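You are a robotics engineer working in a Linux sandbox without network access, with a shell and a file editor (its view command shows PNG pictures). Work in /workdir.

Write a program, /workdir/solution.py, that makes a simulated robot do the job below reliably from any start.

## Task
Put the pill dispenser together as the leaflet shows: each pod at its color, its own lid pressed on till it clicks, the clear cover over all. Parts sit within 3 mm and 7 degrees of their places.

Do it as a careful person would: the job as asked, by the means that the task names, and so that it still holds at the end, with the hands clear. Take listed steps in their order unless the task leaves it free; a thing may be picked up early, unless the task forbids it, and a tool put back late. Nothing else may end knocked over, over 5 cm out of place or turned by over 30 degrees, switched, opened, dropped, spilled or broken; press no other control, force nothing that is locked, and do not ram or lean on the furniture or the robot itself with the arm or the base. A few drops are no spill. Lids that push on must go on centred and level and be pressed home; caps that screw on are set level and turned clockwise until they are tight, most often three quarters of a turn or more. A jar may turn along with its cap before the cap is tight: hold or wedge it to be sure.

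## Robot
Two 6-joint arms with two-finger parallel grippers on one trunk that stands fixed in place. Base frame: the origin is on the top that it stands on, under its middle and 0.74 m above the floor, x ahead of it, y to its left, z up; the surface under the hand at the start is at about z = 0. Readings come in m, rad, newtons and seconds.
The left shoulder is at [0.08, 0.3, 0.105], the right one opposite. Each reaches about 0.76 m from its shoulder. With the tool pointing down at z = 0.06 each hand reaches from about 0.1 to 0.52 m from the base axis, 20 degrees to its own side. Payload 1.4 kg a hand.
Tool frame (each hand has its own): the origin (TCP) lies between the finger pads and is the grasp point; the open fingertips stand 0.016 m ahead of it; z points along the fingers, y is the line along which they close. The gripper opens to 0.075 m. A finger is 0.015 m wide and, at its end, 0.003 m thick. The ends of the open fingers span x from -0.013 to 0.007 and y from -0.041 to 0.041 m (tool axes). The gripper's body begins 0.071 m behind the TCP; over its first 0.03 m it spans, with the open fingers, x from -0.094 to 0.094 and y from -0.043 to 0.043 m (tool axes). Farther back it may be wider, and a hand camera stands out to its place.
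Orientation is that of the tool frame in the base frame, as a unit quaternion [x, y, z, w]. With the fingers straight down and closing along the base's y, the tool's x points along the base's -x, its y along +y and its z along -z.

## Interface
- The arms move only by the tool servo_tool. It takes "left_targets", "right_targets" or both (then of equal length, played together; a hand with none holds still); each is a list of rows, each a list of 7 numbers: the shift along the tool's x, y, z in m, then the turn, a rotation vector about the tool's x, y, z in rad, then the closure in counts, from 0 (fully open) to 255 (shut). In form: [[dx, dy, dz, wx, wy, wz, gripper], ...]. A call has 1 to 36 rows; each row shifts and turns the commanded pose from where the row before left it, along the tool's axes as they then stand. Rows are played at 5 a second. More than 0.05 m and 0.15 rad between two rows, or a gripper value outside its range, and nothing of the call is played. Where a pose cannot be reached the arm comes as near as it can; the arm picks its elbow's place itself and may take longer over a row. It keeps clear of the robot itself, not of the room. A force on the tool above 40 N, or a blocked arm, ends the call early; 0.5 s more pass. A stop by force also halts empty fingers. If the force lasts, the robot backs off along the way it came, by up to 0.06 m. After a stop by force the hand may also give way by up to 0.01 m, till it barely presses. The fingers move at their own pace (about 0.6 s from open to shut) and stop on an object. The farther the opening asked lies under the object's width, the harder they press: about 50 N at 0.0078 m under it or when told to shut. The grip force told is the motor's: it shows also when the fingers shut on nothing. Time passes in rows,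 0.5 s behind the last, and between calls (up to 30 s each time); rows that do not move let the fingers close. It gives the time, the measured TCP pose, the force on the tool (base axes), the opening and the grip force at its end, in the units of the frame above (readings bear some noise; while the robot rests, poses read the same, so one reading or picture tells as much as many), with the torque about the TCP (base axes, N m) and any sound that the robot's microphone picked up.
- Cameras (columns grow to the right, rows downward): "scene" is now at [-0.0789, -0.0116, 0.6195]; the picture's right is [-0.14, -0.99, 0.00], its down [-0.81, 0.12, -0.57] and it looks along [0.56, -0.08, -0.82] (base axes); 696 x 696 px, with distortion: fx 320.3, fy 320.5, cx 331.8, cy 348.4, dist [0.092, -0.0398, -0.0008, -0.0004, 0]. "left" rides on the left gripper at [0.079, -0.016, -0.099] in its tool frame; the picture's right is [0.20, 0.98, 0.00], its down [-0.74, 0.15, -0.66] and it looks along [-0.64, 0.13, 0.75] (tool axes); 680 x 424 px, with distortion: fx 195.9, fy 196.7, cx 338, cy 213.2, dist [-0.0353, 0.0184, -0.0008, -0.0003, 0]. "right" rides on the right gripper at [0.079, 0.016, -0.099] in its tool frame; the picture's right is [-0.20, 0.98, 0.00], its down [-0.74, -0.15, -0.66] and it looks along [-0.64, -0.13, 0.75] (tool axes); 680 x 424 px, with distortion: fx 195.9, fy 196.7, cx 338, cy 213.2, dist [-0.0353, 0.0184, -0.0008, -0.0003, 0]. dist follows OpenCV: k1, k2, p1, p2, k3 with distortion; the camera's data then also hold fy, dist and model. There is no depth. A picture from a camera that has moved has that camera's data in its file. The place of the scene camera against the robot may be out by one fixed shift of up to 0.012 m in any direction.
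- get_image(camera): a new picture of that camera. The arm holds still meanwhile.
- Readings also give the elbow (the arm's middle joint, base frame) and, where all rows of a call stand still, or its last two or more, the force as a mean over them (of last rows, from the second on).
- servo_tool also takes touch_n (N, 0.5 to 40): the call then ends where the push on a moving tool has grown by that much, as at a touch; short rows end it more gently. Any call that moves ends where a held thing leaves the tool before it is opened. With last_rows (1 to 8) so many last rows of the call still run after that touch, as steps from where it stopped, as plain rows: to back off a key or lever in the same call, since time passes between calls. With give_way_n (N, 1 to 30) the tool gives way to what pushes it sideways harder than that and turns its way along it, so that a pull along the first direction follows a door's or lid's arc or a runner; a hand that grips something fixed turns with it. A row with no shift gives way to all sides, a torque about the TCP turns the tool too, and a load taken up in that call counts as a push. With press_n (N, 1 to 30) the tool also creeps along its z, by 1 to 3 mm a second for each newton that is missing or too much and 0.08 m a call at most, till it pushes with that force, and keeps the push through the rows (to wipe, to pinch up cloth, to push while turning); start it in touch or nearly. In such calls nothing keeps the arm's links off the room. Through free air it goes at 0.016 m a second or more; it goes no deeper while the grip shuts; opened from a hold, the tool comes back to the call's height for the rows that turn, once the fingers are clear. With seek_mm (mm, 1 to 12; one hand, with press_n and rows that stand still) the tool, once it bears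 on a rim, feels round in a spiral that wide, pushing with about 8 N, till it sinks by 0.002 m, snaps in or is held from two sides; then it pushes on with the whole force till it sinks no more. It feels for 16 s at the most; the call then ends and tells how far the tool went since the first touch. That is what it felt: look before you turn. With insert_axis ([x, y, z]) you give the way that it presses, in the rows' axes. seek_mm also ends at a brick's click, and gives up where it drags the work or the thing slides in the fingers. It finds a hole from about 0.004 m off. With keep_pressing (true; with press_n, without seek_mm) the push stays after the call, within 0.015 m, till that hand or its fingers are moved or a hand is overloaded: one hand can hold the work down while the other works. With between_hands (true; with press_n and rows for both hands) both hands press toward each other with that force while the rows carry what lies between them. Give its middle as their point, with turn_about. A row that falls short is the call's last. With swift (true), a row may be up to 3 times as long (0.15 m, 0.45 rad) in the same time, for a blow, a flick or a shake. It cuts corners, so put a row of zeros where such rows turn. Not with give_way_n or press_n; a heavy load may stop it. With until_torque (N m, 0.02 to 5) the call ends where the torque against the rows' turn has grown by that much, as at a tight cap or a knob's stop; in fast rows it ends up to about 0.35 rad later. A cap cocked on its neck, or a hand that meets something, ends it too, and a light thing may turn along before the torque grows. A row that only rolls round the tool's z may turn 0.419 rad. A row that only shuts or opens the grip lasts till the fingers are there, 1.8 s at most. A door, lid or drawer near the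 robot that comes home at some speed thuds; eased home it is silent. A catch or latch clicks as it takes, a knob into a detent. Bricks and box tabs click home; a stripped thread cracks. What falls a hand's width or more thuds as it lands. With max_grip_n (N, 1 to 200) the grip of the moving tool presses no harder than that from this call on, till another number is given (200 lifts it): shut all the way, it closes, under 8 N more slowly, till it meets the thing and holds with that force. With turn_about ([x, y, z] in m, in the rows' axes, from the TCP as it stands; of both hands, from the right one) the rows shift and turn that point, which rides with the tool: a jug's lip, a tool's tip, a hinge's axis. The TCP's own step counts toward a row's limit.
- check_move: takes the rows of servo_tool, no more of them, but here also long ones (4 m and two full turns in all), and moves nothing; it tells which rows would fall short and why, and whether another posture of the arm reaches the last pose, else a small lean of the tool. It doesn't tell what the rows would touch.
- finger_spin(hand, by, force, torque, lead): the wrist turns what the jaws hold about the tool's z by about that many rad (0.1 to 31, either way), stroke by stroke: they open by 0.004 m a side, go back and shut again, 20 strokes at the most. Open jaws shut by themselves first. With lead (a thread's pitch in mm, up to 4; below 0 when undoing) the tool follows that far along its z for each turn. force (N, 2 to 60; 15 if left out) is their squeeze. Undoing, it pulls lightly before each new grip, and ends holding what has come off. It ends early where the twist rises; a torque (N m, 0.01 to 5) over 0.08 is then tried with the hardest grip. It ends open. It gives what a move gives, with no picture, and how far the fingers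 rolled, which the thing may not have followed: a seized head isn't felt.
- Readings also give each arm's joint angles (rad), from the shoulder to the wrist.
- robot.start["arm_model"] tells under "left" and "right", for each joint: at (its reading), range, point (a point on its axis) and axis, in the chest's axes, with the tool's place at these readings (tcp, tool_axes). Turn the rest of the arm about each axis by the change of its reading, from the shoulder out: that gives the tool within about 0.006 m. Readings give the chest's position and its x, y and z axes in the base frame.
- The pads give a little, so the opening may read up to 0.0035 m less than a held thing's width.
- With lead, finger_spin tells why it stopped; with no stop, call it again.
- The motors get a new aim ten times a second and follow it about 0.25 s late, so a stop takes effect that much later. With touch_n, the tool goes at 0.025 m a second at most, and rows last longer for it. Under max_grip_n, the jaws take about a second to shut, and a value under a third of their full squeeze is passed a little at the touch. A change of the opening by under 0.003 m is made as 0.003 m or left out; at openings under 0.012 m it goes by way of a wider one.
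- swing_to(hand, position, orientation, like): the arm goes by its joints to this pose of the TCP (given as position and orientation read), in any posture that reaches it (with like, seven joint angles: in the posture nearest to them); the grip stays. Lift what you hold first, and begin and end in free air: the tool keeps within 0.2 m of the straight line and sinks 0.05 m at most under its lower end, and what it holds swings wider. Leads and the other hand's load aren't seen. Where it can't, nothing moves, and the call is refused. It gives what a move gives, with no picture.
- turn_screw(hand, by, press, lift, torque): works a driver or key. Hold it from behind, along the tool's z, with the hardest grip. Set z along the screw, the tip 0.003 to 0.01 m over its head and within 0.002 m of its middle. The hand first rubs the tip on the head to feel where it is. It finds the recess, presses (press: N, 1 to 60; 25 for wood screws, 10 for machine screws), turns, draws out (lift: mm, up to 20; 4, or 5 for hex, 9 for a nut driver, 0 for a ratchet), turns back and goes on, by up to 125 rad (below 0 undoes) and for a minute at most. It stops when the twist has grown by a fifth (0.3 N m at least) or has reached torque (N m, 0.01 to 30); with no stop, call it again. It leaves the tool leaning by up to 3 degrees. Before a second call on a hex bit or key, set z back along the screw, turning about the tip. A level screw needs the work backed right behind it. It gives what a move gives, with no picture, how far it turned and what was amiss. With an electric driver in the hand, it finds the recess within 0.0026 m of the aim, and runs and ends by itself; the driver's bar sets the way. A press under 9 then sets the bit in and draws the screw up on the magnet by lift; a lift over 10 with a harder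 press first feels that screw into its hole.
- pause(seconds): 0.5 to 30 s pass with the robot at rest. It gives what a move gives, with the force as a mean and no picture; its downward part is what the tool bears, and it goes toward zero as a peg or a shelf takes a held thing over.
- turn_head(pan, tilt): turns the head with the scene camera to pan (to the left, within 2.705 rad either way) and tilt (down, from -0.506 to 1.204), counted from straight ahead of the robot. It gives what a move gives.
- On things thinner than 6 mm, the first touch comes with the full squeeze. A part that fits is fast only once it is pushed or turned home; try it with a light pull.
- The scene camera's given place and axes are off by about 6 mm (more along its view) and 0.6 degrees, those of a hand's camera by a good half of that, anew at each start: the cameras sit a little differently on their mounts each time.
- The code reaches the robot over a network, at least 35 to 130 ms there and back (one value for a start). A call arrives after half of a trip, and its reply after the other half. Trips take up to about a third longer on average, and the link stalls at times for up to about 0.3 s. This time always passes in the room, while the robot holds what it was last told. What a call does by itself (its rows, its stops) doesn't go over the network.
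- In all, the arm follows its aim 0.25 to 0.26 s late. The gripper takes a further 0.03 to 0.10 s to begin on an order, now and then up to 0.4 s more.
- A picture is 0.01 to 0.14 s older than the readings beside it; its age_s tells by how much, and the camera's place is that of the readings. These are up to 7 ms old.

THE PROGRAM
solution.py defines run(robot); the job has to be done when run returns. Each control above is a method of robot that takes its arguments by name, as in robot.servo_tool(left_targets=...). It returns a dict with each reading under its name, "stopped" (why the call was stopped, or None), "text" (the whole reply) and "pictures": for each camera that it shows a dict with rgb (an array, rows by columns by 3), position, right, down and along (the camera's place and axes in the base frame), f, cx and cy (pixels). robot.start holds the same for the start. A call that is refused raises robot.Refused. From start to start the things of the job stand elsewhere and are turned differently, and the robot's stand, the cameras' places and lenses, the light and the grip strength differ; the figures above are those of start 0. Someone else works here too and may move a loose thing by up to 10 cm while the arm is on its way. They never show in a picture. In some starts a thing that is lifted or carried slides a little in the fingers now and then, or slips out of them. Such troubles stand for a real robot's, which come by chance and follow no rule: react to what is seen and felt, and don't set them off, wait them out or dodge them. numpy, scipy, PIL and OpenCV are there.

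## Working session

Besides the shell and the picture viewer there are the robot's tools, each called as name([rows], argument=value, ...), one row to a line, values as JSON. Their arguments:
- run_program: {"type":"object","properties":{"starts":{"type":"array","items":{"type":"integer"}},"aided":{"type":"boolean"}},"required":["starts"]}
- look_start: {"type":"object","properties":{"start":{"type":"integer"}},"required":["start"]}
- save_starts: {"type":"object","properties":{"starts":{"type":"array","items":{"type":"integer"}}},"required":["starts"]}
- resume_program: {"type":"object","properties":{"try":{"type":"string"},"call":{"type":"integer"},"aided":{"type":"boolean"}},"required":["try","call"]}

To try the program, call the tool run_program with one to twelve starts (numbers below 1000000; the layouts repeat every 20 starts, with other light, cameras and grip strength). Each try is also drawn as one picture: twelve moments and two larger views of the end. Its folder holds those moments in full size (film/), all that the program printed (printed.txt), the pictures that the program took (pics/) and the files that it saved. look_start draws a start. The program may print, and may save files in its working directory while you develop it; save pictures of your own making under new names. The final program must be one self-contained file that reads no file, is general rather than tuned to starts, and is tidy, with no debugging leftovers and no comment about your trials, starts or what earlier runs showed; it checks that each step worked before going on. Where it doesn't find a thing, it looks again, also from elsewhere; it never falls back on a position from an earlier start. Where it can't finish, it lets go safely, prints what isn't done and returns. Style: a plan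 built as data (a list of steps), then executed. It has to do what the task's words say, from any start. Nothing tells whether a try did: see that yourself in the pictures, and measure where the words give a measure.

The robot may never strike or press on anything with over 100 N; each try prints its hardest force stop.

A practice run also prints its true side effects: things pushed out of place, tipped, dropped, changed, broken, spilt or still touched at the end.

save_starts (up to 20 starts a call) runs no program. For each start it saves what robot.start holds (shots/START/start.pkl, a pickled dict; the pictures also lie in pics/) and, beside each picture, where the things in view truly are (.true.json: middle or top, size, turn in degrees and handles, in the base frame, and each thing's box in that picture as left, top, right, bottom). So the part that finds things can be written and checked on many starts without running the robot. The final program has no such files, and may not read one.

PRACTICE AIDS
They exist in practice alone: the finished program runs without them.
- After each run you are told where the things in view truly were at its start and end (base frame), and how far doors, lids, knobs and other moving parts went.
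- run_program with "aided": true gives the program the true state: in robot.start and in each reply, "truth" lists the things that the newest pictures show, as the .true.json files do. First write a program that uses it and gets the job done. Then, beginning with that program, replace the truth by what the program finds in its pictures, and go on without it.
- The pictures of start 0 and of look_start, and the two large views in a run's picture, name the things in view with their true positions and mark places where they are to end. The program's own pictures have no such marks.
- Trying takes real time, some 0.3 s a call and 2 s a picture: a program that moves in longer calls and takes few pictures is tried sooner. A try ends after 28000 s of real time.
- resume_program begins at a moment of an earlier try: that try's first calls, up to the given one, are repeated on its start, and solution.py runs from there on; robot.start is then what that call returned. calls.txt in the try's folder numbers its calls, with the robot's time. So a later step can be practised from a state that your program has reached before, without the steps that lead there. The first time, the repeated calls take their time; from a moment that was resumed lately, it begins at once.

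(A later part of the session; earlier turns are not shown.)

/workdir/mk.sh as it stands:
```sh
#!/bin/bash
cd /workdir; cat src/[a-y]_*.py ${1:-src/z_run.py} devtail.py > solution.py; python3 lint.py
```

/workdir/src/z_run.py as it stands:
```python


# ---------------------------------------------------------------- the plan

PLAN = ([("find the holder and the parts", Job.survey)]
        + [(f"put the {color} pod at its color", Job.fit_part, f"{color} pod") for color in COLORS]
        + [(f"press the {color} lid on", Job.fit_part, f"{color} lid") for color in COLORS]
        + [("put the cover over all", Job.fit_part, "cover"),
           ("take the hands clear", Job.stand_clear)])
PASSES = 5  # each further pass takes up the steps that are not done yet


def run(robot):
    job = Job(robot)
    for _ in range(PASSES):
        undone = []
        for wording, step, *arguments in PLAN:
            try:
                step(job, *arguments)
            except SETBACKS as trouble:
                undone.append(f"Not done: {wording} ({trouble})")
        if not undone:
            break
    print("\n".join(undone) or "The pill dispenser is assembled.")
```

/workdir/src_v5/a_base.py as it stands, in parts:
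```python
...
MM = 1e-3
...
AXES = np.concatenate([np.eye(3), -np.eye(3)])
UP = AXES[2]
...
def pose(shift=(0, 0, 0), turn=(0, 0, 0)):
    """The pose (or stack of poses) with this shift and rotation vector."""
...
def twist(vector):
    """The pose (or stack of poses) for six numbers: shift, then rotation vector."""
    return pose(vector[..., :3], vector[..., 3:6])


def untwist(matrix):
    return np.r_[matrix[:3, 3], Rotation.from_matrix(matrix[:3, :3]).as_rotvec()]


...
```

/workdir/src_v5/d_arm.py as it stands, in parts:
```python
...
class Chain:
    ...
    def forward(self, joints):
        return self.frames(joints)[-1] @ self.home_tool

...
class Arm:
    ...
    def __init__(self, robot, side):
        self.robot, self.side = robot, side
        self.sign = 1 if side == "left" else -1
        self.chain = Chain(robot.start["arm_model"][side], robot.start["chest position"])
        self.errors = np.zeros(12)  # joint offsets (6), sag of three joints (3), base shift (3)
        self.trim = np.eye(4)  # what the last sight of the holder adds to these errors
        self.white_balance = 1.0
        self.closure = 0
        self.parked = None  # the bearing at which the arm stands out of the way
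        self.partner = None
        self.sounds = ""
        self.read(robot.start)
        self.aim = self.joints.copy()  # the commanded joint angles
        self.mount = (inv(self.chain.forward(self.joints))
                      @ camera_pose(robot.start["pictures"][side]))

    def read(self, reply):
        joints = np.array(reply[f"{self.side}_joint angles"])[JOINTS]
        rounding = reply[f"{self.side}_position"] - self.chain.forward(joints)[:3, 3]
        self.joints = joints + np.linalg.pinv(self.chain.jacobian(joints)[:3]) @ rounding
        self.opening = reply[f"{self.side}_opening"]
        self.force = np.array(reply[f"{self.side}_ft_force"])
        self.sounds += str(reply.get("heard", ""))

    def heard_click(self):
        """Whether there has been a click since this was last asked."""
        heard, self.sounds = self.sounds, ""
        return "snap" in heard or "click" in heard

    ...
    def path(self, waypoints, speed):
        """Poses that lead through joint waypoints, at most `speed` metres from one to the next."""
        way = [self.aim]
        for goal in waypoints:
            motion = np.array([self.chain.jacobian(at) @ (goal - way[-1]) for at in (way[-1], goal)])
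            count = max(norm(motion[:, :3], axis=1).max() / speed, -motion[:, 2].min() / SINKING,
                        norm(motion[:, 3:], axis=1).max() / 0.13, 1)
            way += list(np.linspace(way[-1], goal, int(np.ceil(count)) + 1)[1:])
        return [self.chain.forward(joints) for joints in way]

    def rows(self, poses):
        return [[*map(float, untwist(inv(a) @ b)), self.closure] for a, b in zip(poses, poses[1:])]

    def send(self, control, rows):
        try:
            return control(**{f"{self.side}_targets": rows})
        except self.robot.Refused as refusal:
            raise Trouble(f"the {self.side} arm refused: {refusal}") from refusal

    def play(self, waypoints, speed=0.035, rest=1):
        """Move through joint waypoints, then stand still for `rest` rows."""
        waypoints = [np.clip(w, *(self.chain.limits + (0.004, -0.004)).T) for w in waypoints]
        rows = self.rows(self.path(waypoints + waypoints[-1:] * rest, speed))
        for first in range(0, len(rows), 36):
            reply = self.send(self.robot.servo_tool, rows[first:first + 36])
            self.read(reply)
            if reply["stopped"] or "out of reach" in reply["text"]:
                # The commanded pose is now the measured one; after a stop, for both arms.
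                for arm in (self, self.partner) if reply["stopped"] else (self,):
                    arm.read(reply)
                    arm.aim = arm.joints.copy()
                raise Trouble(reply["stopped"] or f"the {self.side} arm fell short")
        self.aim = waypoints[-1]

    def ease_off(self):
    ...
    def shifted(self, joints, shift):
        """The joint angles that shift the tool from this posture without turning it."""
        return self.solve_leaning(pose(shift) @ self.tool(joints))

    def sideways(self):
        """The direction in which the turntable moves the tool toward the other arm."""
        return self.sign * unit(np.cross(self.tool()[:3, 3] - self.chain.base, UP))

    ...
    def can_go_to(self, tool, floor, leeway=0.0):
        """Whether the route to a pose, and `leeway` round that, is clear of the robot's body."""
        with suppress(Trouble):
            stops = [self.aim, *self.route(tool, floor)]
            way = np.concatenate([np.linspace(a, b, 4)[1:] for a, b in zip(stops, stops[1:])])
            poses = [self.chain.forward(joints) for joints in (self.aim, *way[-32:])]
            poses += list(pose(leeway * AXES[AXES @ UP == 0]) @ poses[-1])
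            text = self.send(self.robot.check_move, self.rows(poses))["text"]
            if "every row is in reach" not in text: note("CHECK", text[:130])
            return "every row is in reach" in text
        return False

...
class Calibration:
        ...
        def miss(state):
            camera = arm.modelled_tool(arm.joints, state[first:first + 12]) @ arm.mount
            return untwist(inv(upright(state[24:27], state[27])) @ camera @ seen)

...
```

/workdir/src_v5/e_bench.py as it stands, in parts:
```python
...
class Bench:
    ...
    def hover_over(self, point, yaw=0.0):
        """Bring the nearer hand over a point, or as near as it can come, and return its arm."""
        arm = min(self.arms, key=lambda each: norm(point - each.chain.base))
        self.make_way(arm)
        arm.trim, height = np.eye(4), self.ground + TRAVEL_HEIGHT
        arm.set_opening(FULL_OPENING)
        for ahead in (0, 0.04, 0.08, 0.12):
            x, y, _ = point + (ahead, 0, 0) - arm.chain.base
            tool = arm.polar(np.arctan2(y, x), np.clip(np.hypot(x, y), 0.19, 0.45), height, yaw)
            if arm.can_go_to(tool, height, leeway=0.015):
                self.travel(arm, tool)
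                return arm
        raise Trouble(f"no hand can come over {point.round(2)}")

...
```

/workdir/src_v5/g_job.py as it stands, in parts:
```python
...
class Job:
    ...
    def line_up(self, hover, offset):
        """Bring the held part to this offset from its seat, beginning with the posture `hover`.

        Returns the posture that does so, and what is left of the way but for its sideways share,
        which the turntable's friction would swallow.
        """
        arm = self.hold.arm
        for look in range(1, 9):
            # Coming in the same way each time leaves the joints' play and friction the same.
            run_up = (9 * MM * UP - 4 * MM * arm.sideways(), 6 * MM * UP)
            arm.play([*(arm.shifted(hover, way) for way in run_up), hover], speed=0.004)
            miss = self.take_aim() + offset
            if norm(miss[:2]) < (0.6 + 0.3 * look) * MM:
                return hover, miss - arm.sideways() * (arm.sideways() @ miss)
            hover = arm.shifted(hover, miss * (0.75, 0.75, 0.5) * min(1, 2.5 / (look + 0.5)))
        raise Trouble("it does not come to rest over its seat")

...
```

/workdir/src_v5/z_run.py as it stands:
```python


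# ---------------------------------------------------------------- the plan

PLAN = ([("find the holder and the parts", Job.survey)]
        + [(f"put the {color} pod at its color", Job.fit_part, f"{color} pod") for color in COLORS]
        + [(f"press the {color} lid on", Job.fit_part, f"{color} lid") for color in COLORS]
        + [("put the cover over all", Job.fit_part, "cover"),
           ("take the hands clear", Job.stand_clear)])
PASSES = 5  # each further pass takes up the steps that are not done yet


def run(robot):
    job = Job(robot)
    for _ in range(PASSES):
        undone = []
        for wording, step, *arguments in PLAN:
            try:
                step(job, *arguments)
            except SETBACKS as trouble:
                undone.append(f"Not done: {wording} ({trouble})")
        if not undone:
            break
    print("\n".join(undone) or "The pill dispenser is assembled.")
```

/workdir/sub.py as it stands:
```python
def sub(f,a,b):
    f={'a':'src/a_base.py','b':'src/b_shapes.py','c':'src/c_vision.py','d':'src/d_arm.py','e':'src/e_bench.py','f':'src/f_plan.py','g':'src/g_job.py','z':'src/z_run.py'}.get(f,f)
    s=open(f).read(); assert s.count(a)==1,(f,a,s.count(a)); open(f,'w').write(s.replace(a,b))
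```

```bash
cd /workdir && cat > /tmp/e1.py <<'E'
from sub import sub
sub('d','''        self.read(robot.start)
        self.aim = self.joints.copy()  # the commanded joint angles
''','''        self.start_afresh(robot.start)
''')
sub('d','''    def heard_click(self):''','''    def start_afresh(self, reply):
        """Take the measured joint angles and pose for the commanded ones."""
        self.read(reply)
        self.aim, self.commanded = self.joints.copy(), self.chain.forward(self.joints)

    def heard_click(self):''')
sub('d','''        return [self.chain.forward(joints) for joints in way]

    def rows(self, poses):
        return [[*map(float, untwist(inv(a) @ b)), self.closure] for a, b in zip(poses, poses[1:])]
''','''        return way[1:]

    def rows(self, way):
        """The rows that lead through these postures, and the commanded pose at their end."""
        rows, commanded = [], self.commanded
        for joints in way:
            # The robot reads rows to four decimals; what is lost so must not add up.
            step = untwist(inv(commanded) @ self.chain.forward(joints))
            step = step.round(4) * (norm(step) > 2e-4)
            rows.append([*map(float, step), self.closure])
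            commanded = commanded @ twist(step)
        return rows, commanded
''')
sub('d','"""Poses that lead through joint waypoints, at most `speed` metres from one to the next."""','"""Postures that lead through waypoints, at most `speed` metres from one to the next."""')
sub('d','''        rows = self.rows(self.path(waypoints + waypoints[-1:] * rest, speed))''','''        rows, commanded = self.rows(self.path(waypoints + waypoints[-1:] * rest, speed))''')
sub('d','''                    arm.read(reply)
                    arm.aim = arm.joints.copy()
''','''                    arm.start_afresh(reply)
''')
sub('d','''        self.aim = waypoints[-1]
''','''        self.aim, self.commanded = waypoints[-1], commanded
''')
sub('d','''            poses = [self.chain.forward(joints) for joints in (self.aim, *way[-32:])]
            poses += list(pose(leeway * AXES[AXES @ UP == 0]) @ poses[-1])
            text = self.send(self.robot.check_move, self.rows(poses))["text"]
''','''            around = [self.shifted(way[-1], leeway * side) for side in AXES[AXES @ UP == 0]]
            rows, _ = self.rows([*way[-32:], *around])
            text = self.send(self.robot.check_move, rows)["text"]
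''')
sub('e','''        for ahead in (0, 0.04, 0.08, 0.12):''','''        for ahead in (0, 0.04, 0.08, 0.12, -0.04, -0.08):''')
sub('e','0.19, 0.45), height, yaw)','0.19, 0.42), height, yaw)')
sub('g','''(9 * MM * UP - 4 * MM * arm.sideways(), 6 * MM * UP)''','''(12 * MM * UP - 4 * MM * arm.sideways(), 8 * MM * UP)''')
sub('g','''            hover = arm.shifted(hover, miss * (0.75, 0.75, 0.5) * min(1, 2.5 / (look + 0.5)))
''','''            caught = miss[2] < -4 * MM  # on a neighbour, which more pushing would not mend
            gain = np.array((0.75, 0.75, 0 if caught else 0.5)) * min(1, 2.5 / (look + 0.5))
            hover = arm.shifted(hover, gain * miss)
''')
E
cp /tmp/e1.py e1_.py && python3 e1_.py && rm e1_.py && ./mk.sh && grep -n "\.aim\b" src/*.py exp9.py | head -30
```

```text
src/d_arm.py:105:        self.aim, self.commanded = self.joints.copy(), self.chain.forward(self.joints)
src/d_arm.py:150:        way = [self.aim]
src/d_arm.py:187:        self.aim, self.commanded = waypoints[-1], commanded
src/d_arm.py:198:        return carry(self.tool(self.aim), point) - carry(self.tool(), point)
src/d_arm.py:222:        first, last = lifted(self.aim), lifted(goal)
src/d_arm.py:224:        return [lifted(self.aim, 0.4), *map(lifted, across), lifted(goal, 0.4), goal]
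src/d_arm.py:229:            stops = [self.aim, *self.route(tool, floor)]
src/d_arm.py:244:        self.play([self.aim], rest=2)
```

```bash
cd /workdir && cat exp9.py; cat lint.py
```

```text
C3=['red','orange','yellow']
_done=set(); _ben=Bench.beneath; _ns=Bench.names_show; _is=Bench.is_seated; _pick=Job.pick
Bench.beneath=lambda s,p:[q for q in _ben(s,p) if q.color in C3]
def names_show(s,l):
    r=_ns(s,l)
    if len(l)>1: r=r and 1 in _done; _done.add(1)
    return r
Bench.names_show=names_show
def is_seated(s,p): return _is(s,p) and not(1 in _done and 2 not in _done and p.name=='orange lid')
Bench.is_seated=is_seated
def pick(s,p,*a):
    if p.shape is CLOSED_POD: _done.add(2)
    _pick(s,p,*a)
Job.pick=pick


# ---------------------------------------------------------------- the plan

PLAN = ([("find the holder and the parts", Job.survey)]
        + [(f"put the {color} pod at its color", Job.fit_part, f"{color} pod") for color in C3]
        + [(f"press the {color} lid on", Job.fit_part, f"{color} lid") for color in C3]
        + [("put the cover over all", Job.fit_part, "cover"),
           ("take the hands clear", Job.stand_clear)])
PASSES = 3  # each further pass takes up the steps that are not done yet


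def run(robot):
    job = Job(robot)
    for _ in range(PASSES):
        undone = []
        for wording, step, *arguments in PLAN:
            try:
                step(job, *arguments)
            except SETBACKS as trouble:
                undone.append(f"Not done: {wording} ({trouble})")
        if not undone:
            break
    print("\n".join(undone) or "The pill dispenser is assembled.")
import sys,dis,builtins,ast,re,collections
src=open('/workdir/solution.py').read(); code=compile(src,'s','exec'); G={}; exec(code,G)
def walk(c):
    for i in dis.get_instructions(c):
        if i.opname=='LOAD_GLOBAL' and i.argval not in G and not hasattr(builtins,i.argval) and i.argval!='_OUT': print('UNDEFINED',i.argval,'in',c.co_name)
    for k in c.co_consts:
        if hasattr(k,'co_code'): walk(k)
walk(code)
main=src.split('# ---- development logging')[0]; tree=ast.parse(main); W=collections.Counter(re.findall(r'\w+',main))
defined=set()
for n in ast.walk(tree):
    if isinstance(n,(ast.FunctionDef,ast.ClassDef)):
        defined.add(n.name)
        if W[n.name]<2 and n.name!='run': print('UNUSED',n.name)
    if isinstance(n,ast.Attribute) and isinstance(n.ctx,ast.Store): defined.add(n.attr)
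    if isinstance(n,ast.Name) and isinstance(n.ctx,ast.Store):
        defined.add(n.id)
        if W[n.id]<2: print('UNUSED',n.id)
for n in ast.walk(tree):
    if isinstance(n,ast.Attribute) and n.attr not in defined and re.search(r'(^|\.)(self|bench|arm|part|hold|grasp|planner|view|shape)$',ast.unparse(n.value)): print('ATTR?',ast.unparse(n))
if '-l' in sys.argv:
    for i,l in enumerate(main.split('\n'),1):
        if len(l)>100 and 'note(' not in l: print('LONG',i,l.strip()[:60])
```

run_program(starts=[65,63,64,66,68,69,71,72], aided=true)

```text
start 65: the program ran to its end; ended at 764 s after 540 calls; force stops 0; side effects: none; picture: runs/026_start65/film.png
truly, at the start (base frame, m): red pill pod middle [0.33, 0.261, 0.014], turned 96.0 degrees; orange pill pod middle [0.097, 0.073, 0.008], turned 11.0 degrees; yellow pill pod middle [0.383, 0.311, 0.014], turned 130.0 degrees; green pill pod middle [0.272, 0.34, 0.014], turned -109.0 degrees; teal pill pod middle [0.418, 0.213, 0.014], turned -71.0 degrees; blue pill pod middle [0.196, 0.215, 0.014], turned -174.0 degrees; purple pill pod middle [0.33, 0.192, 0.014], turned -75.0 degrees; dispenser cover middle [0.455, 0.032, 0.02], turned -77.0 degrees; red pod lid middle [0.342, -0.252, 0.006], turned -80.0 degrees; orange pod lid middle [0.511, -0.172, 0.006], turned 85.0 degrees; yellow pod lid middle [0.428, -0.167, 0.006], turned -29.0 degrees; green pod lid middle [0.522, -0.234, 0.006], turned -164.0 degrees; teal pod lid middle [0.238, -0.206, 0.0], turned 8.0 degrees; blue pod lid middle [0.43, -0.231, 0.006], turned -74.0 degrees; purple pod lid middle [0.401, -0.305, 0.006], turned -82.0 degrees; coral towel middle [0.454, -0.518, 0.016], its own corners [[0.389,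 -0.417, 0.0], [0.376, -0.531, 0.001], [0.383, -0.652, 0.002], [0.424, -0.429, 0.037]], 29% lying open
truly, at the end (base frame, m): red pill pod middle [0.315, 0.107, 0.026], turned 103.0 degrees; orange pill pod middle [0.323, 0.072, 0.026], turned -77.0 degrees; yellow pill pod middle [0.33, 0.039, 0.026], turned 103.0 degrees; green pill pod middle [0.338, 0.005, 0.026], turned 103.0 degrees; teal pill pod middle [0.347, -0.029, 0.026], turned -77.0 degrees; blue pill pod middle [0.354, -0.064, 0.026], turned 104.0 degrees; purple pill pod middle [0.362, -0.096, 0.026], turned -77.0 degrees; dispenser cover middle [0.339, 0.003, 0.032], turned -77.0 degrees; red pod lid middle [0.315, 0.107, 0.04], turned -77.0 degrees; orange pod lid middle [0.323, 0.072, 0.04], turned -77.0 degrees; yellow pod lid middle [0.33, 0.039, 0.04], turned -77.0 degrees; green pod lid middle [0.338, 0.005, 0.04], turned -77.0 degrees; teal pod lid middle [0.347, -0.029, 0.04], turned -77.0 degrees; blue pod lid middle [0.354, -0.064, 0.04], turned -76.0 degrees; purple pod lid middle [0.362, -0.096, 0.04], turned -77.0 degrees; coral towel middle [0.454, -0.518, 0.016], its own corners [[0.389, -0.417, 0.0], [0.376, -0.531, 0.001], [0.383, -0.652, 0.002], [0.424, -0.429, 0.037]], 29% lying open
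yellow lid: stopped in row 15 (right hand): the held thing left the tool; the commanded pose is now the measured one
teal lid: stopped in row 1 (right hand): the held thing left the tool; the commanded pose is now the measured one
The pill dispenser is assembled.

start 63: the program ran to its end; ended at 659 s after 486 calls; force stops 0; side effects: none; picture: runs/026_start63/film.png
truly, at the start (base frame, m): red pill pod middle [0.367, 0.121, 0.015], turned -125.0 degrees; orange pill pod middle [0.17, 0.009, 0.009], turned -26.0 degrees; yellow pill pod middle [0.455, 0.161, 0.015], turned -71.0 degrees; green pill pod middle [0.338, 0.197, 0.015], turned -95.0 degrees; teal pill pod middle [0.481, 0.077, 0.015], turned -34.0 degrees; blue pill pod middle [0.26, 0.149, 0.015], turned 114.0 degrees; purple pill pod middle [0.377, 0.065, 0.015], turned -91.0 degrees; dispenser cover middle [0.47, -0.099, 0.021], turned -107.0 degrees; red pod lid middle [0.28, -0.363, 0.007], turned 145.0 degrees; orange pod lid middle [0.451, -0.284, 0.007], turned 73.0 degrees; yellow pod lid middle [0.348, -0.308, 0.007], turned 76.0 degrees; green pod lid middle [0.438, -0.407, 0.007], turned -28.0 degrees; teal pod lid middle [0.21, -0.224, 0.006], turned -27.0 degrees; blue pod lid middle [0.355, -0.369, 0.007], turned -90.0 degrees; purple pod lid middle [0.318, -0.442, 0.007], turned 80.0 degrees; pill pod board middle [0.368, -0.12, -0.002], turned -93.0 degrees
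truly, at the end (base frame, m): red pill pod middle [0.338, -0.015, 0.027], turned -93.0 degrees; orange pill pod middle [0.336, -0.05, 0.027], turned -93.0 degrees; yellow pill pod middle [0.335, -0.084, 0.027], turned -93.0 degrees; green pill pod middle [0.333, -0.119, 0.027], turned -93.0 degrees; teal pill pod middle [0.331, -0.154, 0.027], turned -93.0 degrees; blue pill pod middle [0.329, -0.188, 0.027], turned 87.0 degrees; purple pill pod middle [0.327, -0.223, 0.027], turned -93.0 degrees; dispenser cover middle [0.333, -0.118, 0.033], turned -93.0 degrees; red pod lid middle [0.338, -0.015, 0.041], turned -93.0 degrees; orange pod lid middle [0.336, -0.05, 0.041], turned -93.0 degrees; yellow pod lid middle [0.335, -0.084, 0.041], turned -93.0 degrees; green pod lid middle [0.333, -0.119, 0.041], turned -93.0 degrees; teal pod lid middle [0.331, -0.154, 0.041], turned -93.0 degrees; blue pod lid middle [0.329, -0.188, 0.041], turned -93.0 degrees; purple pod lid middle [0.327, -0.223, 0.041], turned -93.0 degrees; coral towel middle [0.298, -0.652, 0.017], its own corners [[0.264, -0.537, 0.001], [0.22, -0.643, 0.002], [0.194, -0.761, 0.003], [0.294, -0.558, 0.038]], 29% lying open
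The pill dispenser is assembled.

start 64: the program ran to its end; ended at 635 s after 490 calls; force stops 0; side effects: none; picture: runs/026_start64/film.png
truly, at the start (base frame, m): red pill pod middle [0.331, 0.157, 0.01], turned 101.0 degrees; orange pill pod middle [0.242, 0.047, 0.01], turned -77.0 degrees; yellow pill pod middle [0.418, 0.196, 0.01], turned 35.0 degrees; green pill pod middle [0.244, 0.229, 0.01], turned -2.0 degrees; teal pill pod middle [0.428, 0.063, 0.01], turned 132.0 degrees; blue pill pod middle [0.156, 0.08, 0.007], turned -148.0 degrees; purple pill pod middle [0.327, 0.073, 0.01], turned -83.0 degrees; dispenser cover middle [0.429, -0.103, 0.016], turned -85.0 degrees; red pod lid middle [0.278, -0.368, 0.002], turned -88.0 degrees; orange pod lid middle [0.451, -0.286, 0.002], turned -80.0 degrees; yellow pod lid middle [0.362, -0.295, 0.002], turned -91.0 degrees; green pod lid middle [0.426, -0.38, 0.002], turned -177.0 degrees; teal pod lid middle [0.191, -0.221, -0.001], turned -11.0 degrees; blue pod lid middle [0.37, -0.38, 0.002], turned 30.0 degrees; purple pod lid middle [0.343, -0.468, 0.0], turned 120.0 degrees; pill pod board middle [0.344, -0.111, -0.007], turned -85.0 degrees
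truly, at the end (base frame, m): red pill pod middle [0.299, -0.011, 0.022], turned 95.0 degrees; orange pill pod middle [0.302, -0.045, 0.022], turned -85.0 degrees; yellow pill pod middle [0.306, -0.08, 0.022], turned -85.0 degrees; green pill pod middle [0.31, -0.114, 0.022], turned -85.0 degrees; teal pill pod middle [0.313, -0.149, 0.022], turned 95.0 degrees; blue pill pod middle [0.316, -0.183, 0.022], turned 95.0 degrees; purple pill pod middle [0.32, -0.218, 0.022], turned -85.0 degrees; dispenser cover middle [0.309, -0.115, 0.028], turned -85.0 degrees; red pod lid middle [0.299, -0.011, 0.036], turned -85.0 degrees; orange pod lid middle [0.302, -0.045, 0.036], turned -85.0 degrees; yellow pod lid middle [0.306, -0.08, 0.036], turned -85.0 degrees; green pod lid middle [0.31, -0.114, 0.036], turned -85.0 degrees; teal pod lid middle [0.313, -0.149, 0.036], turned -85.0 degrees; blue pod lid middle [0.316, -0.183, 0.036], turned -85.0 degrees; purple pod lid middle [0.32, -0.218, 0.036], turned -85.0 degrees; coral towel middle [0.353, -0.647, 0.012], its own corners [[0.302, -0.539, -0.004], [0.274, -0.65, -0.004], [0.265, -0.77, -0.003], [0.335, -0.555, 0.033]], 29% lying open
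The pill dispenser is assembled.

start 66: the program ran to its end; ended at 772 s after 547 calls; force stops 0; side effects: none; picture: runs/026_start66/film.png
truly, at the start (base frame, m): red pill pod middle [0.283, 0.227, 0.015], turned -80.0 degrees; orange pill pod middle [0.207, 0.159, 0.015], turned -140.0 degrees; yellow pill pod middle [0.366, 0.298, 0.015], turned 166.0 degrees; green pill pod middle [0.251, 0.308, 0.015], turned -83.0 degrees; teal pill pod middle [0.406, 0.201, 0.015], turned -75.0 degrees; blue pill pod middle [0.108, 0.17, 0.009], turned 127.0 degrees; purple pill pod middle [0.317, 0.187, 0.015], turned -79.0 degrees; dispenser cover middle [0.431, 0.018, 0.021], turned -81.0 degrees; red pod lid middle [0.299, -0.257, 0.007], turned -84.0 degrees; orange pod lid middle [0.466, -0.164, 0.007], turned -76.0 degrees; yellow pod lid middle [0.377, -0.178, 0.007], turned -87.0 degrees; green pod lid middle [0.454, -0.235, 0.007], turned -177.0 degrees; teal pod lid middle [0.204, -0.169, 0.004], turned -119.0 degrees; blue pod lid middle [0.388, -0.242, 0.007], turned -78.0 degrees; purple pod lid middle [0.346, -0.349, 0.007], turned -156.0 degrees; coral towel middle [0.392, -0.531, 0.017], its own corners [[0.334, -0.426, 0.001], [0.313, -0.538, 0.002], [0.313, -0.659, 0.003], [0.368, -0.439, 0.038]], 29% lying open
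truly, at the end (base frame, m): red pill pod middle [0.295, 0.102, 0.027], turned -81.0 degrees; orange pill pod middle [0.302, 0.068, 0.027], turned 100.0 degrees; yellow pill pod middle [0.306, 0.033, 0.027], turned 100.0 degrees; green pill pod middle [0.312, -0.002, 0.027], turned -81.0 degrees; teal pill pod middle [0.317, -0.035, 0.027], turned -81.0 degrees; blue pill pod middle [0.323, -0.07, 0.027], turned 99.0 degrees; purple pill pod middle [0.329, -0.104, 0.027], turned -81.0 degrees; dispenser cover middle [0.312, -0.001, 0.033], turned -80.0 degrees; red pod lid middle [0.295, 0.102, 0.041], turned -81.0 degrees; orange pod lid middle [0.302, 0.068, 0.041], turned -80.0 degrees; yellow pod lid middle [0.306, 0.033, 0.041], turned -80.0 degrees; green pod lid middle [0.312, -0.002, 0.041], turned -81.0 degrees; teal pod lid middle [0.317, -0.035, 0.041], turned -80.0 degrees; blue pod lid middle [0.323, -0.07, 0.041], turned -81.0 degrees; purple pod lid middle [0.329, -0.104, 0.041], turned -81.0 degrees; coral towel middle [0.392, -0.531, 0.017], its own corners [[0.334, -0.426, 0.001], [0.313, -0.538, 0.002], [0.313, -0.659, 0.003], [0.368, -0.439, 0.038]], 29% lying open
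purple pod: it has shifted in the fingers
The pill dispenser is assembled.

start 68: the program ran to its end; ended at 911 s after 635 calls; force stops 0; side effects: none; picture: runs/026_start68/film.png
truly, at the start (base frame, m): red pill pod middle [0.303, 0.671, 0.011], turned 88.0 degrees; orange pill pod middle [0.163, 0.504, 0.011], turned 157.0 degrees; yellow pill pod middle [0.396, 0.648, 0.011], turned 173.0 degrees; green pill pod middle [0.232, 0.691, 0.011], turned 68.0 degrees; teal pill pod middle [0.382, 0.583, 0.011], turned -146.0 degrees; blue pill pod middle [-0.003, 0.581, 0.005], turned -164.0 degrees; purple pill pod middle [0.3, 0.58, 0.011], turned -148.0 degrees; dispenser cover middle [0.423, 0.362, 0.017], turned 84.0 degrees; red pod lid middle [0.237, 0.119, 0.002], turned -89.0 degrees; orange pod lid middle [0.391, 0.173, 0.002], turned -47.0 degrees; yellow pod lid middle [0.303, 0.199, 0.002], turned -120.0 degrees; green pod lid middle [0.412, 0.092, 0.002], turned 173.0 degrees; teal pod lid middle [0.186, 0.174, 0.002], turned 2.0 degrees; blue pod lid middle [0.315, 0.111, 0.002], turned -71.0 degrees; purple pod lid middle [0.286, 0.057, 0.002], turned -91.0 degrees; pill pod board middle [0.311, 0.375, -0.006], turned -86.0 degrees
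truly, at the end (base frame, m): red pill pod middle [0.269, 0.476, 0.023], turned 94.0 degrees; orange pill pod middle [0.271, 0.442, 0.023], turned 93.0 degrees; yellow pill pod middle [0.273, 0.408, 0.023], turned 93.0 degrees; green pill pod middle [0.275, 0.372, 0.023], turned -86.0 degrees; teal pill pod middle [0.278, 0.338, 0.023], turned -87.0 degrees; blue pill pod middle [0.28, 0.303, 0.023], turned -87.0 degrees; purple pill pod middle [0.282, 0.268, 0.023], turned -87.0 degrees; dispenser cover middle [0.275, 0.371, 0.029], turned 93.0 degrees; red pod lid middle [0.269, 0.476, 0.036], turned -87.0 degrees; orange pod lid middle [0.271, 0.442, 0.036], turned -87.0 degrees; yellow pod lid middle [0.273, 0.408, 0.036], turned -87.0 degrees; green pod lid middle [0.275, 0.372, 0.036], turned -87.0 degrees; teal pod lid middle [0.278, 0.338, 0.036], turned -87.0 degrees; blue pod lid middle [0.28, 0.303, 0.036], turned -88.0 degrees; purple pod lid middle [0.282, 0.268, 0.036], turned -88.0 degrees; pill pod holder middle [0.27, 0.372, 0.007], turned -86.0 degrees
The pill dispenser is assembled.

start 69: the program ran to its end; ended at 711 s after 519 calls; force stops 1, the hardest at 53 N; side effects: none; picture: runs/026_start69/film.png
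truly, at the start (base frame, m): red pill pod middle [0.348, 0.327, 0.014], turned 120.0 degrees; orange pill pod middle [0.23, 0.191, 0.014], turned -90.0 degrees; yellow pill pod middle [0.404, 0.27, 0.014], turned -82.0 degrees; green pill pod middle [0.253, 0.34, 0.014], turned 162.0 degrees; teal pill pod middle [0.41, 0.205, 0.014], turned -79.0 degrees; blue pill pod middle [0.158, 0.287, 0.014], turned 153.0 degrees; purple pill pod middle [0.351, 0.221, 0.014], turned -88.0 degrees; dispenser cover middle [0.419, 0.021, 0.02], turned -85.0 degrees; red pod lid middle [0.25, -0.244, 0.006], turned -148.0 degrees; orange pod lid middle [0.417, -0.146, 0.006], turned -130.0 degrees; yellow pod lid middle [0.349, -0.171, 0.006], turned -91.0 degrees; green pod lid middle [0.414, -0.23, 0.006], turned 159.0 degrees; teal pod lid middle [0.068, -0.097, 0.0], turned 82.0 degrees; blue pod lid middle [0.355, -0.235, 0.006], turned -82.0 degrees; purple pod lid middle [0.299, -0.326, 0.006], turned 105.0 degrees; coral towel middle [0.335, -0.523, 0.016], its own corners [[0.286, -0.413, 0.0], [0.256, -0.524, 0.001], [0.246, -0.644, 0.002], [0.319, -0.43, 0.037]], 29% lying open
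truly, at the end (base frame, m): red pill pod middle [0.291, 0.115, 0.026], turned 95.0 degrees; orange pill pod middle [0.294, 0.081, 0.026], turned -86.0 degrees; yellow pill pod middle [0.296, 0.045, 0.026], turned -85.0 degrees; green pill pod middle [0.299, 0.01, 0.026], turned 95.0 degrees; teal pill pod middle [0.303, -0.023, 0.026], turned -86.0 degrees; blue pill pod middle [0.305, -0.059, 0.026], turned 95.0 degrees; purple pill pod middle [0.308, -0.093, 0.026], turned -85.0 degrees; dispenser cover middle [0.299, 0.01, 0.032], turned -86.0 degrees; red pod lid middle [0.291, 0.115, 0.04], turned -85.0 degrees; orange pod lid middle [0.294, 0.081, 0.04], turned -86.0 degrees; yellow pod lid middle [0.296, 0.045, 0.04], turned -85.0 degrees; green pod lid middle [0.299, 0.01, 0.04], turned -85.0 degrees; teal pod lid middle [0.303, -0.023, 0.041], turned -86.0 degrees; blue pod lid middle [0.305, -0.059, 0.04], turned -85.0 degrees; purple pod lid middle [0.308, -0.093, 0.04], turned -85.0 degrees; coral towel middle [0.335, -0.523, 0.016], its own corners [[0.286, -0.413, 0.0], [0.256, -0.524, 0.001], [0.246, -0.644, 0.002], [0.319, -0.43, 0.037]], 29% lying open
blue pod: the fingers did not close on it squarely
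The pill dispenser is assembled.

start 71: the program ran to its end; ended at 2327 s after 1411 calls; force stops 0; side effects: none; picture: runs/026_start71/film.png
truly, at the start (base frame, m): red pill pod middle [0.347, 0.201, 0.014], turned -92.0 degrees; orange pill pod middle [0.199, 0.164, 0.014], turned 90.0 degrees; yellow pill pod middle [0.437, 0.192, 0.014], turned -93.0 degrees; green pill pod middle [0.309, 0.271, 0.014], turned -98.0 degrees; teal pill pod middle [0.407, 0.136, 0.014], turned 57.0 degrees; blue pill pod middle [0.161, 0.246, 0.008], turned -81.0 degrees; purple pill pod middle [0.34, 0.137, 0.014], turned -94.0 degrees; dispenser cover middle [0.416, -0.05, 0.02], turned 93.0 degrees; red pod lid middle [0.206, -0.287, 0.005], turned -99.0 degrees; orange pod lid middle [0.392, -0.241, 0.005], turned -91.0 degrees; yellow pod lid middle [0.302, -0.231, 0.005], turned -102.0 degrees; green pod lid middle [0.353, -0.347, 0.005], turned 147.0 degrees; teal pod lid middle [0.139, -0.223, 0.003], turned -174.0 degrees; blue pod lid middle [0.296, -0.296, 0.005], turned -93.0 degrees; purple pod lid middle [0.244, -0.356, 0.005], turned -101.0 degrees; pill pod board middle [0.321, -0.047, -0.003], turned -96.0 degrees
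truly, at the end (base frame, m): red pill pod middle [0.298, 0.059, 0.026], turned -96.0 degrees; orange pill pod middle [0.293, 0.025, 0.026], turned 84.0 degrees; yellow pill pod middle [0.29, -0.01, 0.026], turned -96.0 degrees; green pill pod middle [0.286, -0.044, 0.026], turned -96.0 degrees; teal pill pod middle [0.249, -0.254, 0.043], turned 139.0 degrees; blue pill pod middle [0.245, -0.253, 0.014], turned 55.0 degrees; purple pill pod middle [0.275, -0.147, 0.026], turned -96.0 degrees; dispenser cover middle [0.416, -0.05, 0.02], turned 93.0 degrees; red pod lid middle [0.298, 0.059, 0.039], turned -96.0 degrees; orange pod lid middle [0.293, 0.025, 0.039], turned -96.0 degrees; yellow pod lid middle [0.29, -0.01, 0.039], turned -96.0 degrees; green pod lid middle [0.286, -0.044, 0.039], turned -96.0 degrees; teal pod lid middle [0.241, -0.265, 0.043], turned 142.0 degrees; blue pod lid middle [0.112, 0.094, 0.009], turned 145.0 degrees; purple pod lid middle [0.275, -0.147, 0.039], turned -95.0 degrees; coral towel middle [0.224, -0.575, 0.015], its own corners [[0.196, -0.459, 0.0], [0.146, -0.562, 0.0], [0.114, -0.678, 0.001], [0.225, -0.481, 0.036]], 29% lying open
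orange lid: it has shifted in the fingers
blue lid: it does not go onto its seat
blue lid: the blue pod is not on its seat
blue pod: it is no longer where it was
blue pod: it is nowhere to be seen
blue pod: it is no longer where it was
blue pod: it is nowhere to be seen
blue pod: it is nowhere to be seen
blue pod: it is nowhere to be seen
blue pod: it is nowhere to be seen
blue pod: it is nowhere to be seen
blue pod: it is nowhere to be seen
blue pod: it is nowhere to be seen
blue pod: it is nowhere to be seen
blue pod: it is nowhere to be seen
blue pod: it is nowhere to be seen
blue pod: it is nowhere to be seen
blue pod: it is nowhere to be seen
blue pod: it is nowhere to be seen
blue pod: it is nowhere to be seen
blue pod: it is nowhere to be seen
blue pod: it is nowhere to be seen
blue pod: it is nowhere to be seen
blue pod: it is nowhere to be seen
blue pod: it is nowhere to be seen
blue pod: it is nowhere to be seen
blue pod: it is nowhere to be seen
Not done: put the blue pod at its color (it could not be seated)
Not done: press the blue lid on (a step that it builds on is not done)
Not done: put the cover over all (a step that it builds on is not done)

start 72: the program ran to its end; ended at 671 s after 489 calls; force stops 0; side effects: none; picture: runs/026_start72/film.png
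truly, at the start (base frame, m): red pill pod middle [0.317, 0.242, 0.019], turned 177.0 degrees; orange pill pod middle [0.176, 0.076, 0.019], turned 165.0 degrees; yellow pill pod middle [0.407, 0.282, 0.019], turned -11.0 degrees; green pill pod middle [0.26, 0.288, 0.018], turned -4.0 degrees; teal pill pod middle [0.423, 0.132, 0.019], turned -108.0 degrees; blue pill pod middle [0.218, 0.176, 0.019], turned -86.0 degrees; purple pill pod middle [0.346, 0.11, 0.019], turned -176.0 degrees; dispenser cover middle [0.426, -0.048, 0.025], turned -82.0 degrees; red pod lid middle [0.275, -0.354, 0.01], turned 161.0 degrees; orange pod lid middle [0.455, -0.23, 0.01], turned -77.0 degrees; yellow pod lid middle [0.366, -0.243, 0.01], turned -88.0 degrees; green pod lid middle [0.476, -0.315, 0.01], turned 4.0 degrees; teal pod lid middle [0.286, -0.283, 0.01], turned 75.0 degrees; blue pod lid middle [0.402, -0.309, 0.01], turned 119.0 degrees; purple pod lid middle [0.339, -0.377, 0.01], turned -87.0 degrees; pill pod board middle [0.341, -0.059, 0.002], turned -82.0 degrees
truly, at the end (base frame, m): red pill pod middle [0.292, 0.039, 0.031], turned 98.0 degrees; orange pill pod middle [0.297, 0.004, 0.031], turned 98.0 degrees; yellow pill pod middle [0.302, -0.03, 0.031], turned -82.0 degrees; green pill pod middle [0.307, -0.063, 0.031], turned 98.0 degrees; teal pill pod middle [0.311, -0.099, 0.031], turned -82.0 degrees; blue pill pod middle [0.316, -0.133, 0.031], turned -82.0 degrees; purple pill pod middle [0.32, -0.167, 0.031], turned -82.0 degrees; dispenser cover middle [0.306, -0.065, 0.037], turned -82.0 degrees; red pod lid middle [0.292, 0.039, 0.044], turned -82.0 degrees; orange pod lid middle [0.297, 0.004, 0.044], turned -82.0 degrees; yellow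 pod lid middle [0.302, -0.03, 0.044], turned -82.0 degrees; green pod lid middle [0.307, -0.063, 0.044], turned -82.0 degrees; teal pod lid middle [0.311, -0.099, 0.044], turned -82.0 degrees; blue pod lid middle [0.316, -0.133, 0.044], turned -82.0 degrees; purple pod lid middle [0.32, -0.167, 0.044], turned -82.0 degrees; coral towel middle [0.372, -0.595, 0.02], its own corners [[0.316, -0.489, 0.005], [0.293, -0.6, 0.005], [0.289, -0.721, 0.006], [0.35, -0.503, 0.041]], 29% lying open
purple pod: it has shifted in the fingers
The pill dispenser is assembled.
```

```bash
cd /workdir && grep -n "plan blue lid" runs/026_start71/notes.txt | head; n=$(grep "plan teal lid" runs/026_start71/notes.txt | tail -1 | cut -d' ' -f1 | tr -d '#'); awk -v a=$n '{n=substr($1,2)+0} n>=a && n<=a+210' runs/026_start71/notes.txt | grep -v ' holder ' | cut -c1-135 | head -130
```

```text
292:#416 plan blue lid right 0 0.042 0.061 0 direct
294:#420 plan blue lid right 0 0.042 0.061 0 direct
#384 plan teal lid right 0 0.042 0.061 0 direct
#386 sight teal lid 0.589 <132.1 -117.5 -8.5 -0.0 -0.0 -171.7> 
#388 sight teal lid 0.735 <133.1 -118.0 -8.1 -0.0 -0.0 -172.2> 
#389 at grasp <1.3 0.6 -0.7 -0.2 0.3 -0.0> [-0.3 -0.6 1.7]
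#390 gripped 41.1 <-1.4 0.0 -0.2 0.0 0.5 0.0>
#391 held 0.936 <-0.6 -0.0 -1.7 0.0 -0.0 0.2> T[117, -120, -1] -171.0 0
#394 miss <-1.6 -3.3 20.4 -0.3 0.4 -0.2> T[280, -78, 61] -96.0 1
#396 miss <0.8 1.7 12.5 -0.4 0.3 -0.1> T[284, -81, 53] -96.0 1
#398 miss <0.7 0.4 13.0 -0.4 0.3 0.1> T[283, -80, 53] -96.0 1
#399 press 2 [2.0 0.8 3.6] [2.4 2.4 16.5] 
#403 miss <0.9 1.3 12.6 -0.1 -0.3 0.3> T[284, -81, 53] -96.0 1
#405 miss <-0.1 0.5 12.5 -0.1 -0.1 0.3> T[283, -80, 53] -96.0 0
#406 press 2 [-0.9 0.7 2.2] [2.0 2.9 15.7] 
#407 press 8 [1.1 -0.2 0.3] [1.4 2.7 22.8] 
#408 press 11 [1.5 -0.6 -0.2] [1.7 3.7 26.8] 
#409 press 14 [2.5 -1.2 -3.3] [1.1 2.6 29.2] 
#410 REPLY servo_tool None snap []
#410 press 17 [1.6 -0.6 -6.3] [0.8 3.3 27.8] snap
#414 seated? teal lid 0.92 <-3.3 -0.1 -0.2 -1.1 5.1 1.1> T[283, -79, 39] -96.0 0
#416 plan blue lid right 0 0.042 0.061 0 direct
#418 sight blue lid 0.665 <307.2 -302.5 -4.0 0.0 0.0 85.6> 
#420 plan blue lid right 0 0.042 0.061 0 direct
#422 sight blue lid 0.668 <307.3 -303.2 -3.2 0.0 0.0 85.5> 
#424 sight blue lid 0.636 <307.0 -302.9 -3.3 0.0 0.0 85.5> 
#425 at grasp <0.9 -0.8 -0.3 -0.1 0.3 0.4> [0.4 0.2 2.2]
#426 gripped 41.1 <-0.9 0.0 -0.2 0.0 0.2 0.0>
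#427 held 0.756 <-1.4 0.0 -1.0 0.0 -0.1 -0.0> T[296, -296, 5] -93.0 0
#430 miss <1.3 -0.0 21.4 -0.4 0.1 0.6> T[279, -114, 60] -95.0 0
#432 miss <-0.1 1.2 13.0 -0.3 0.2 0.4> T[280, -113, 51] -95.0 0
#434 miss <0.6 0.3 12.7 -0.2 0.4 0.2> T[279, -113, 51] -95.0 0
#435 press 2 [3.2 -1.2 6.0] [-0.2 1.0 24.6] 
#439 miss <-0.7 0.1 12.7 -0.0 0.2 0.2> T[279, -112, 51] -95.0 0
#440 press 2 [1.4 -2.2 6.1] [0.2 0.2 25.0] 
#444 miss <-0.4 1.4 12.3 -0.0 -0.0 -0.1> T[280, -113, 51] -95.0 0
#446 miss <0.7 0.2 12.9 -0.1 0.0 0.1> T[279, -114, 51] -95.0 0
#447 press 2 [3.5 -2.1 6.1] [1.8 2.1 24.9] 
#451 miss <-0.7 1.0 13.0 0.1 0.2 0.0> T[280, -112, 51] -95.0 0
#452 press 2 [1.8 -1.4 5.9] [1.8 0.5 25.1] 
#456 miss <-0.7 0.2 13.0 0.0 0.1 0.2> T[279, -112, 51] -95.0 0
#458 miss <-0.9 1.7 13.2 0.1 0.1 -0.0> T[281, -112, 52] -95.0 0
#459 press 2 [2.3 -1.2 5.9] [1.0 0.7 24.9] 
#463 miss <-2.0 1.1 12.6 -0.1 0.0 0.1> T[280, -111, 51] -95.0 0
#465 miss <1.3 0.2 12.4 -0.1 -0.0 -0.1> T[279, -114, 51] -95.0 0
#466 press 2 [4.0 -1.9 5.9] [-0.2 0.9 24.5] 
#470 miss <-0.2 0.1 12.4 -0.0 0.2 0.2> T[279, -113, 51] -95.0 0
#472 miss <-2.0 -0.0 12.1 0.0 0.2 0.4> T[279, -111, 51] -95.0 0
#473 press 2 [0.4 -1.9 6.3] [0.6 1.1 24.5] 
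#477 miss <-2.2 -0.0 11.6 0.0 0.2 0.3> T[279, -111, 50] -95.0 0
#479 miss <-0.8 -0.9 13.2 0.2 0.3 0.2> T[278, -112, 51] -95.0 0
#480 press 2 [2.6 -3.1 5.6] [1.7 2.0 24.5] 
#482 TROUBLE blue lid it does not go onto its seat
#491 set down -8 11.4
#497 seated? blue pod 0.527 <-4.2 3.9 1.3 5.4 5.7 0.2> T[279, -114, 27] 62.0 90
#497 TROUBLE blue lid the blue pod is not on its seat
#499 plan purple lid right 0 0.042 0.061 0 direct
#501 sight purple lid 0.577 <253.6 -362.9 -2.9 0.0 0.0 77.6> 
#503 plan purple lid right 0 0.042 0.061 0 direct
#505 sight purple lid 0.559 <253.3 -363.2 -2.7 0.0 0.0 77.5> 
#507 sight purple lid 0.483 <253.0 -363.1 -2.5 0.0 0.0 77.2> 
#508 at grasp <0.3 -0.4 -0.4 -0.3 0.1 -0.1> [-0.8 -0.3 2.4]
#509 gripped 41.1 <-0.6 0.0 -0.3 0.0 0.1 -0.0>
#510 held 0.447 <-0.5 -0.5 -0.7 0.0 -0.0 0.2> T[244, -356, 5] -101.0 0
#513 miss <-0.6 -1.6 20.6 -0.5 0.3 0.8> T[275, -146, 58] -95.0 0
#515 miss <1.5 1.7 12.5 -0.4 0.4 -0.1> T[278, -148, 50] -96.0 0
#517 miss <-0.4 0.1 13.1 -0.4 0.3 0.3> T[276, -147, 51] -96.0 0
#518 REPLY servo_tool None snap []
#518 press 2 [0.9 -0.6 1.1] [1.3 0.5 12.4] snap
#522 seated? purple lid 0.967 <-1.7 0.4 1.0 1.4 2.8 -0.7> T[275, -148, 39] -95.0 0
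#530 hunt blue pod [295.0 -116.1 6.6] 0.46 <295.9 -127.8 23.5 -52.1 57.2 72.3> T[279, -114, 27] 60.0 90
#532 plan blue pod right 0 0.042 0.061 0 <237.8 -263.4 9.6 -86.8 56.0 86.8>
#534 sight blue pod 0.453 <294.8 -124.1 23.5 -57.5 61.8 66.6> ASKEW
#536 sight blue pod 0.406 <294.6 -124.6 21.9 -58.9 64.7 66.1> ASKEW
#537 at grasp <-0.1 -0.1 -0.6 -0.9 -0.4 -0.6> [-0.2 0.0 1.7]
#538 gripped 41.6 <0.1 0.0 -0.6 0.0 0.4 -0.0>
#544 set down 0 13
#549 plan blue pod right -0.72 0.042 0.061 0.72 <261.8 -254.3 -5.4 -0.0 0.0 54.4>
#551 WIDE right []
#551 sight blue pod 0.424 <238.5 -269.6 9.9 -86.7 59.6 87.2> ASKEW
#553 WIDE right []
#553 sight blue pod 0.417 <238.8 -270.1 10.1 -85.5 60.2 87.7> ASKEW
#554 at grasp <0.0 0.7 -0.3 -0.5 -0.5 -0.4> [-1.4 -0.7 1.1]
#555 gripped 41.4 <-0.1 -0.0 -0.5 -0.0 0.6 -0.0>
#561 set down 0 9.8
#566 plan blue pod right 0 0.042 0.061 0 direct
#568 sight blue pod 0.0582 <258.2 -256.7 0.7 0.0 0.0 53.6> 
#568 TROUBLE blue pod it is no longer where it was
#576 hunt blue pod [261.8 -254.3 -5.4] 0.0927 <259.4 -260.4 -1.2 -1.7 -22.2 -121.8> T[245, -253, 14] 55.0 180
```

```bash
cd /workdir && grep -B8 -A6 "REPLY.*stopped" runs/026_start69/notes.txt | cut -c1-170
```

```text
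#339 holder right 0.863 145 <-0.2 -0.3 -0.2 0.0 -0.0 0.1>
#339 miss <-0.6 0.5 15.5 0.1 0.3 -0.0> T[300, 11, 55] -85.0 0
#340 press 2 [-0.6 -0.6 3.3] [3.0 3.7 12.8] 
#341 press 8 [0.1 -0.6 1.9] [0.8 0.9 21.2] 
#342 press 11 [1.4 -0.9 0.6] [0.0 1.2 23.3] 
#343 press 14 [2.6 -1.3 -0.5] [1.5 2.3 27.2] 
#344 press 17 [2.7 -1.3 -1.9] [-0.4 2.6 28.7] 
#345 press 20 [3.2 -1.2 -4.6] [0.6 2.3 30.4] 
#346 REPLY servo_tool stopped in row 2 (right hand): the force on the tool passed its limit at 53 N (the readings are from after the stop); the commanded pose is now the 
#350 holder right 0.756 167 <1.8 0.4 0.3 0.0 -0.1 -0.1>
#350 seated? green lid 0.967 <-1.5 -0.3 0.7 -0.2 3.3 0.3> T[299, 10, 40] -85.0 0
#353 plan teal lid left 0 0.042 0.061 1.12 direct
#355 sight teal lid 0.555 <70.1 -98.0 -4.8 0.0 0.0 83.2> 
#357 sight teal lid 0.603 <71.1 -97.6 -5.2 0.0 0.0 83.0> 
#359 plan teal lid left 0 0.03 0.049 0.527 <201.6 188.0 -3.1 0.0 0.0 53.0>
```

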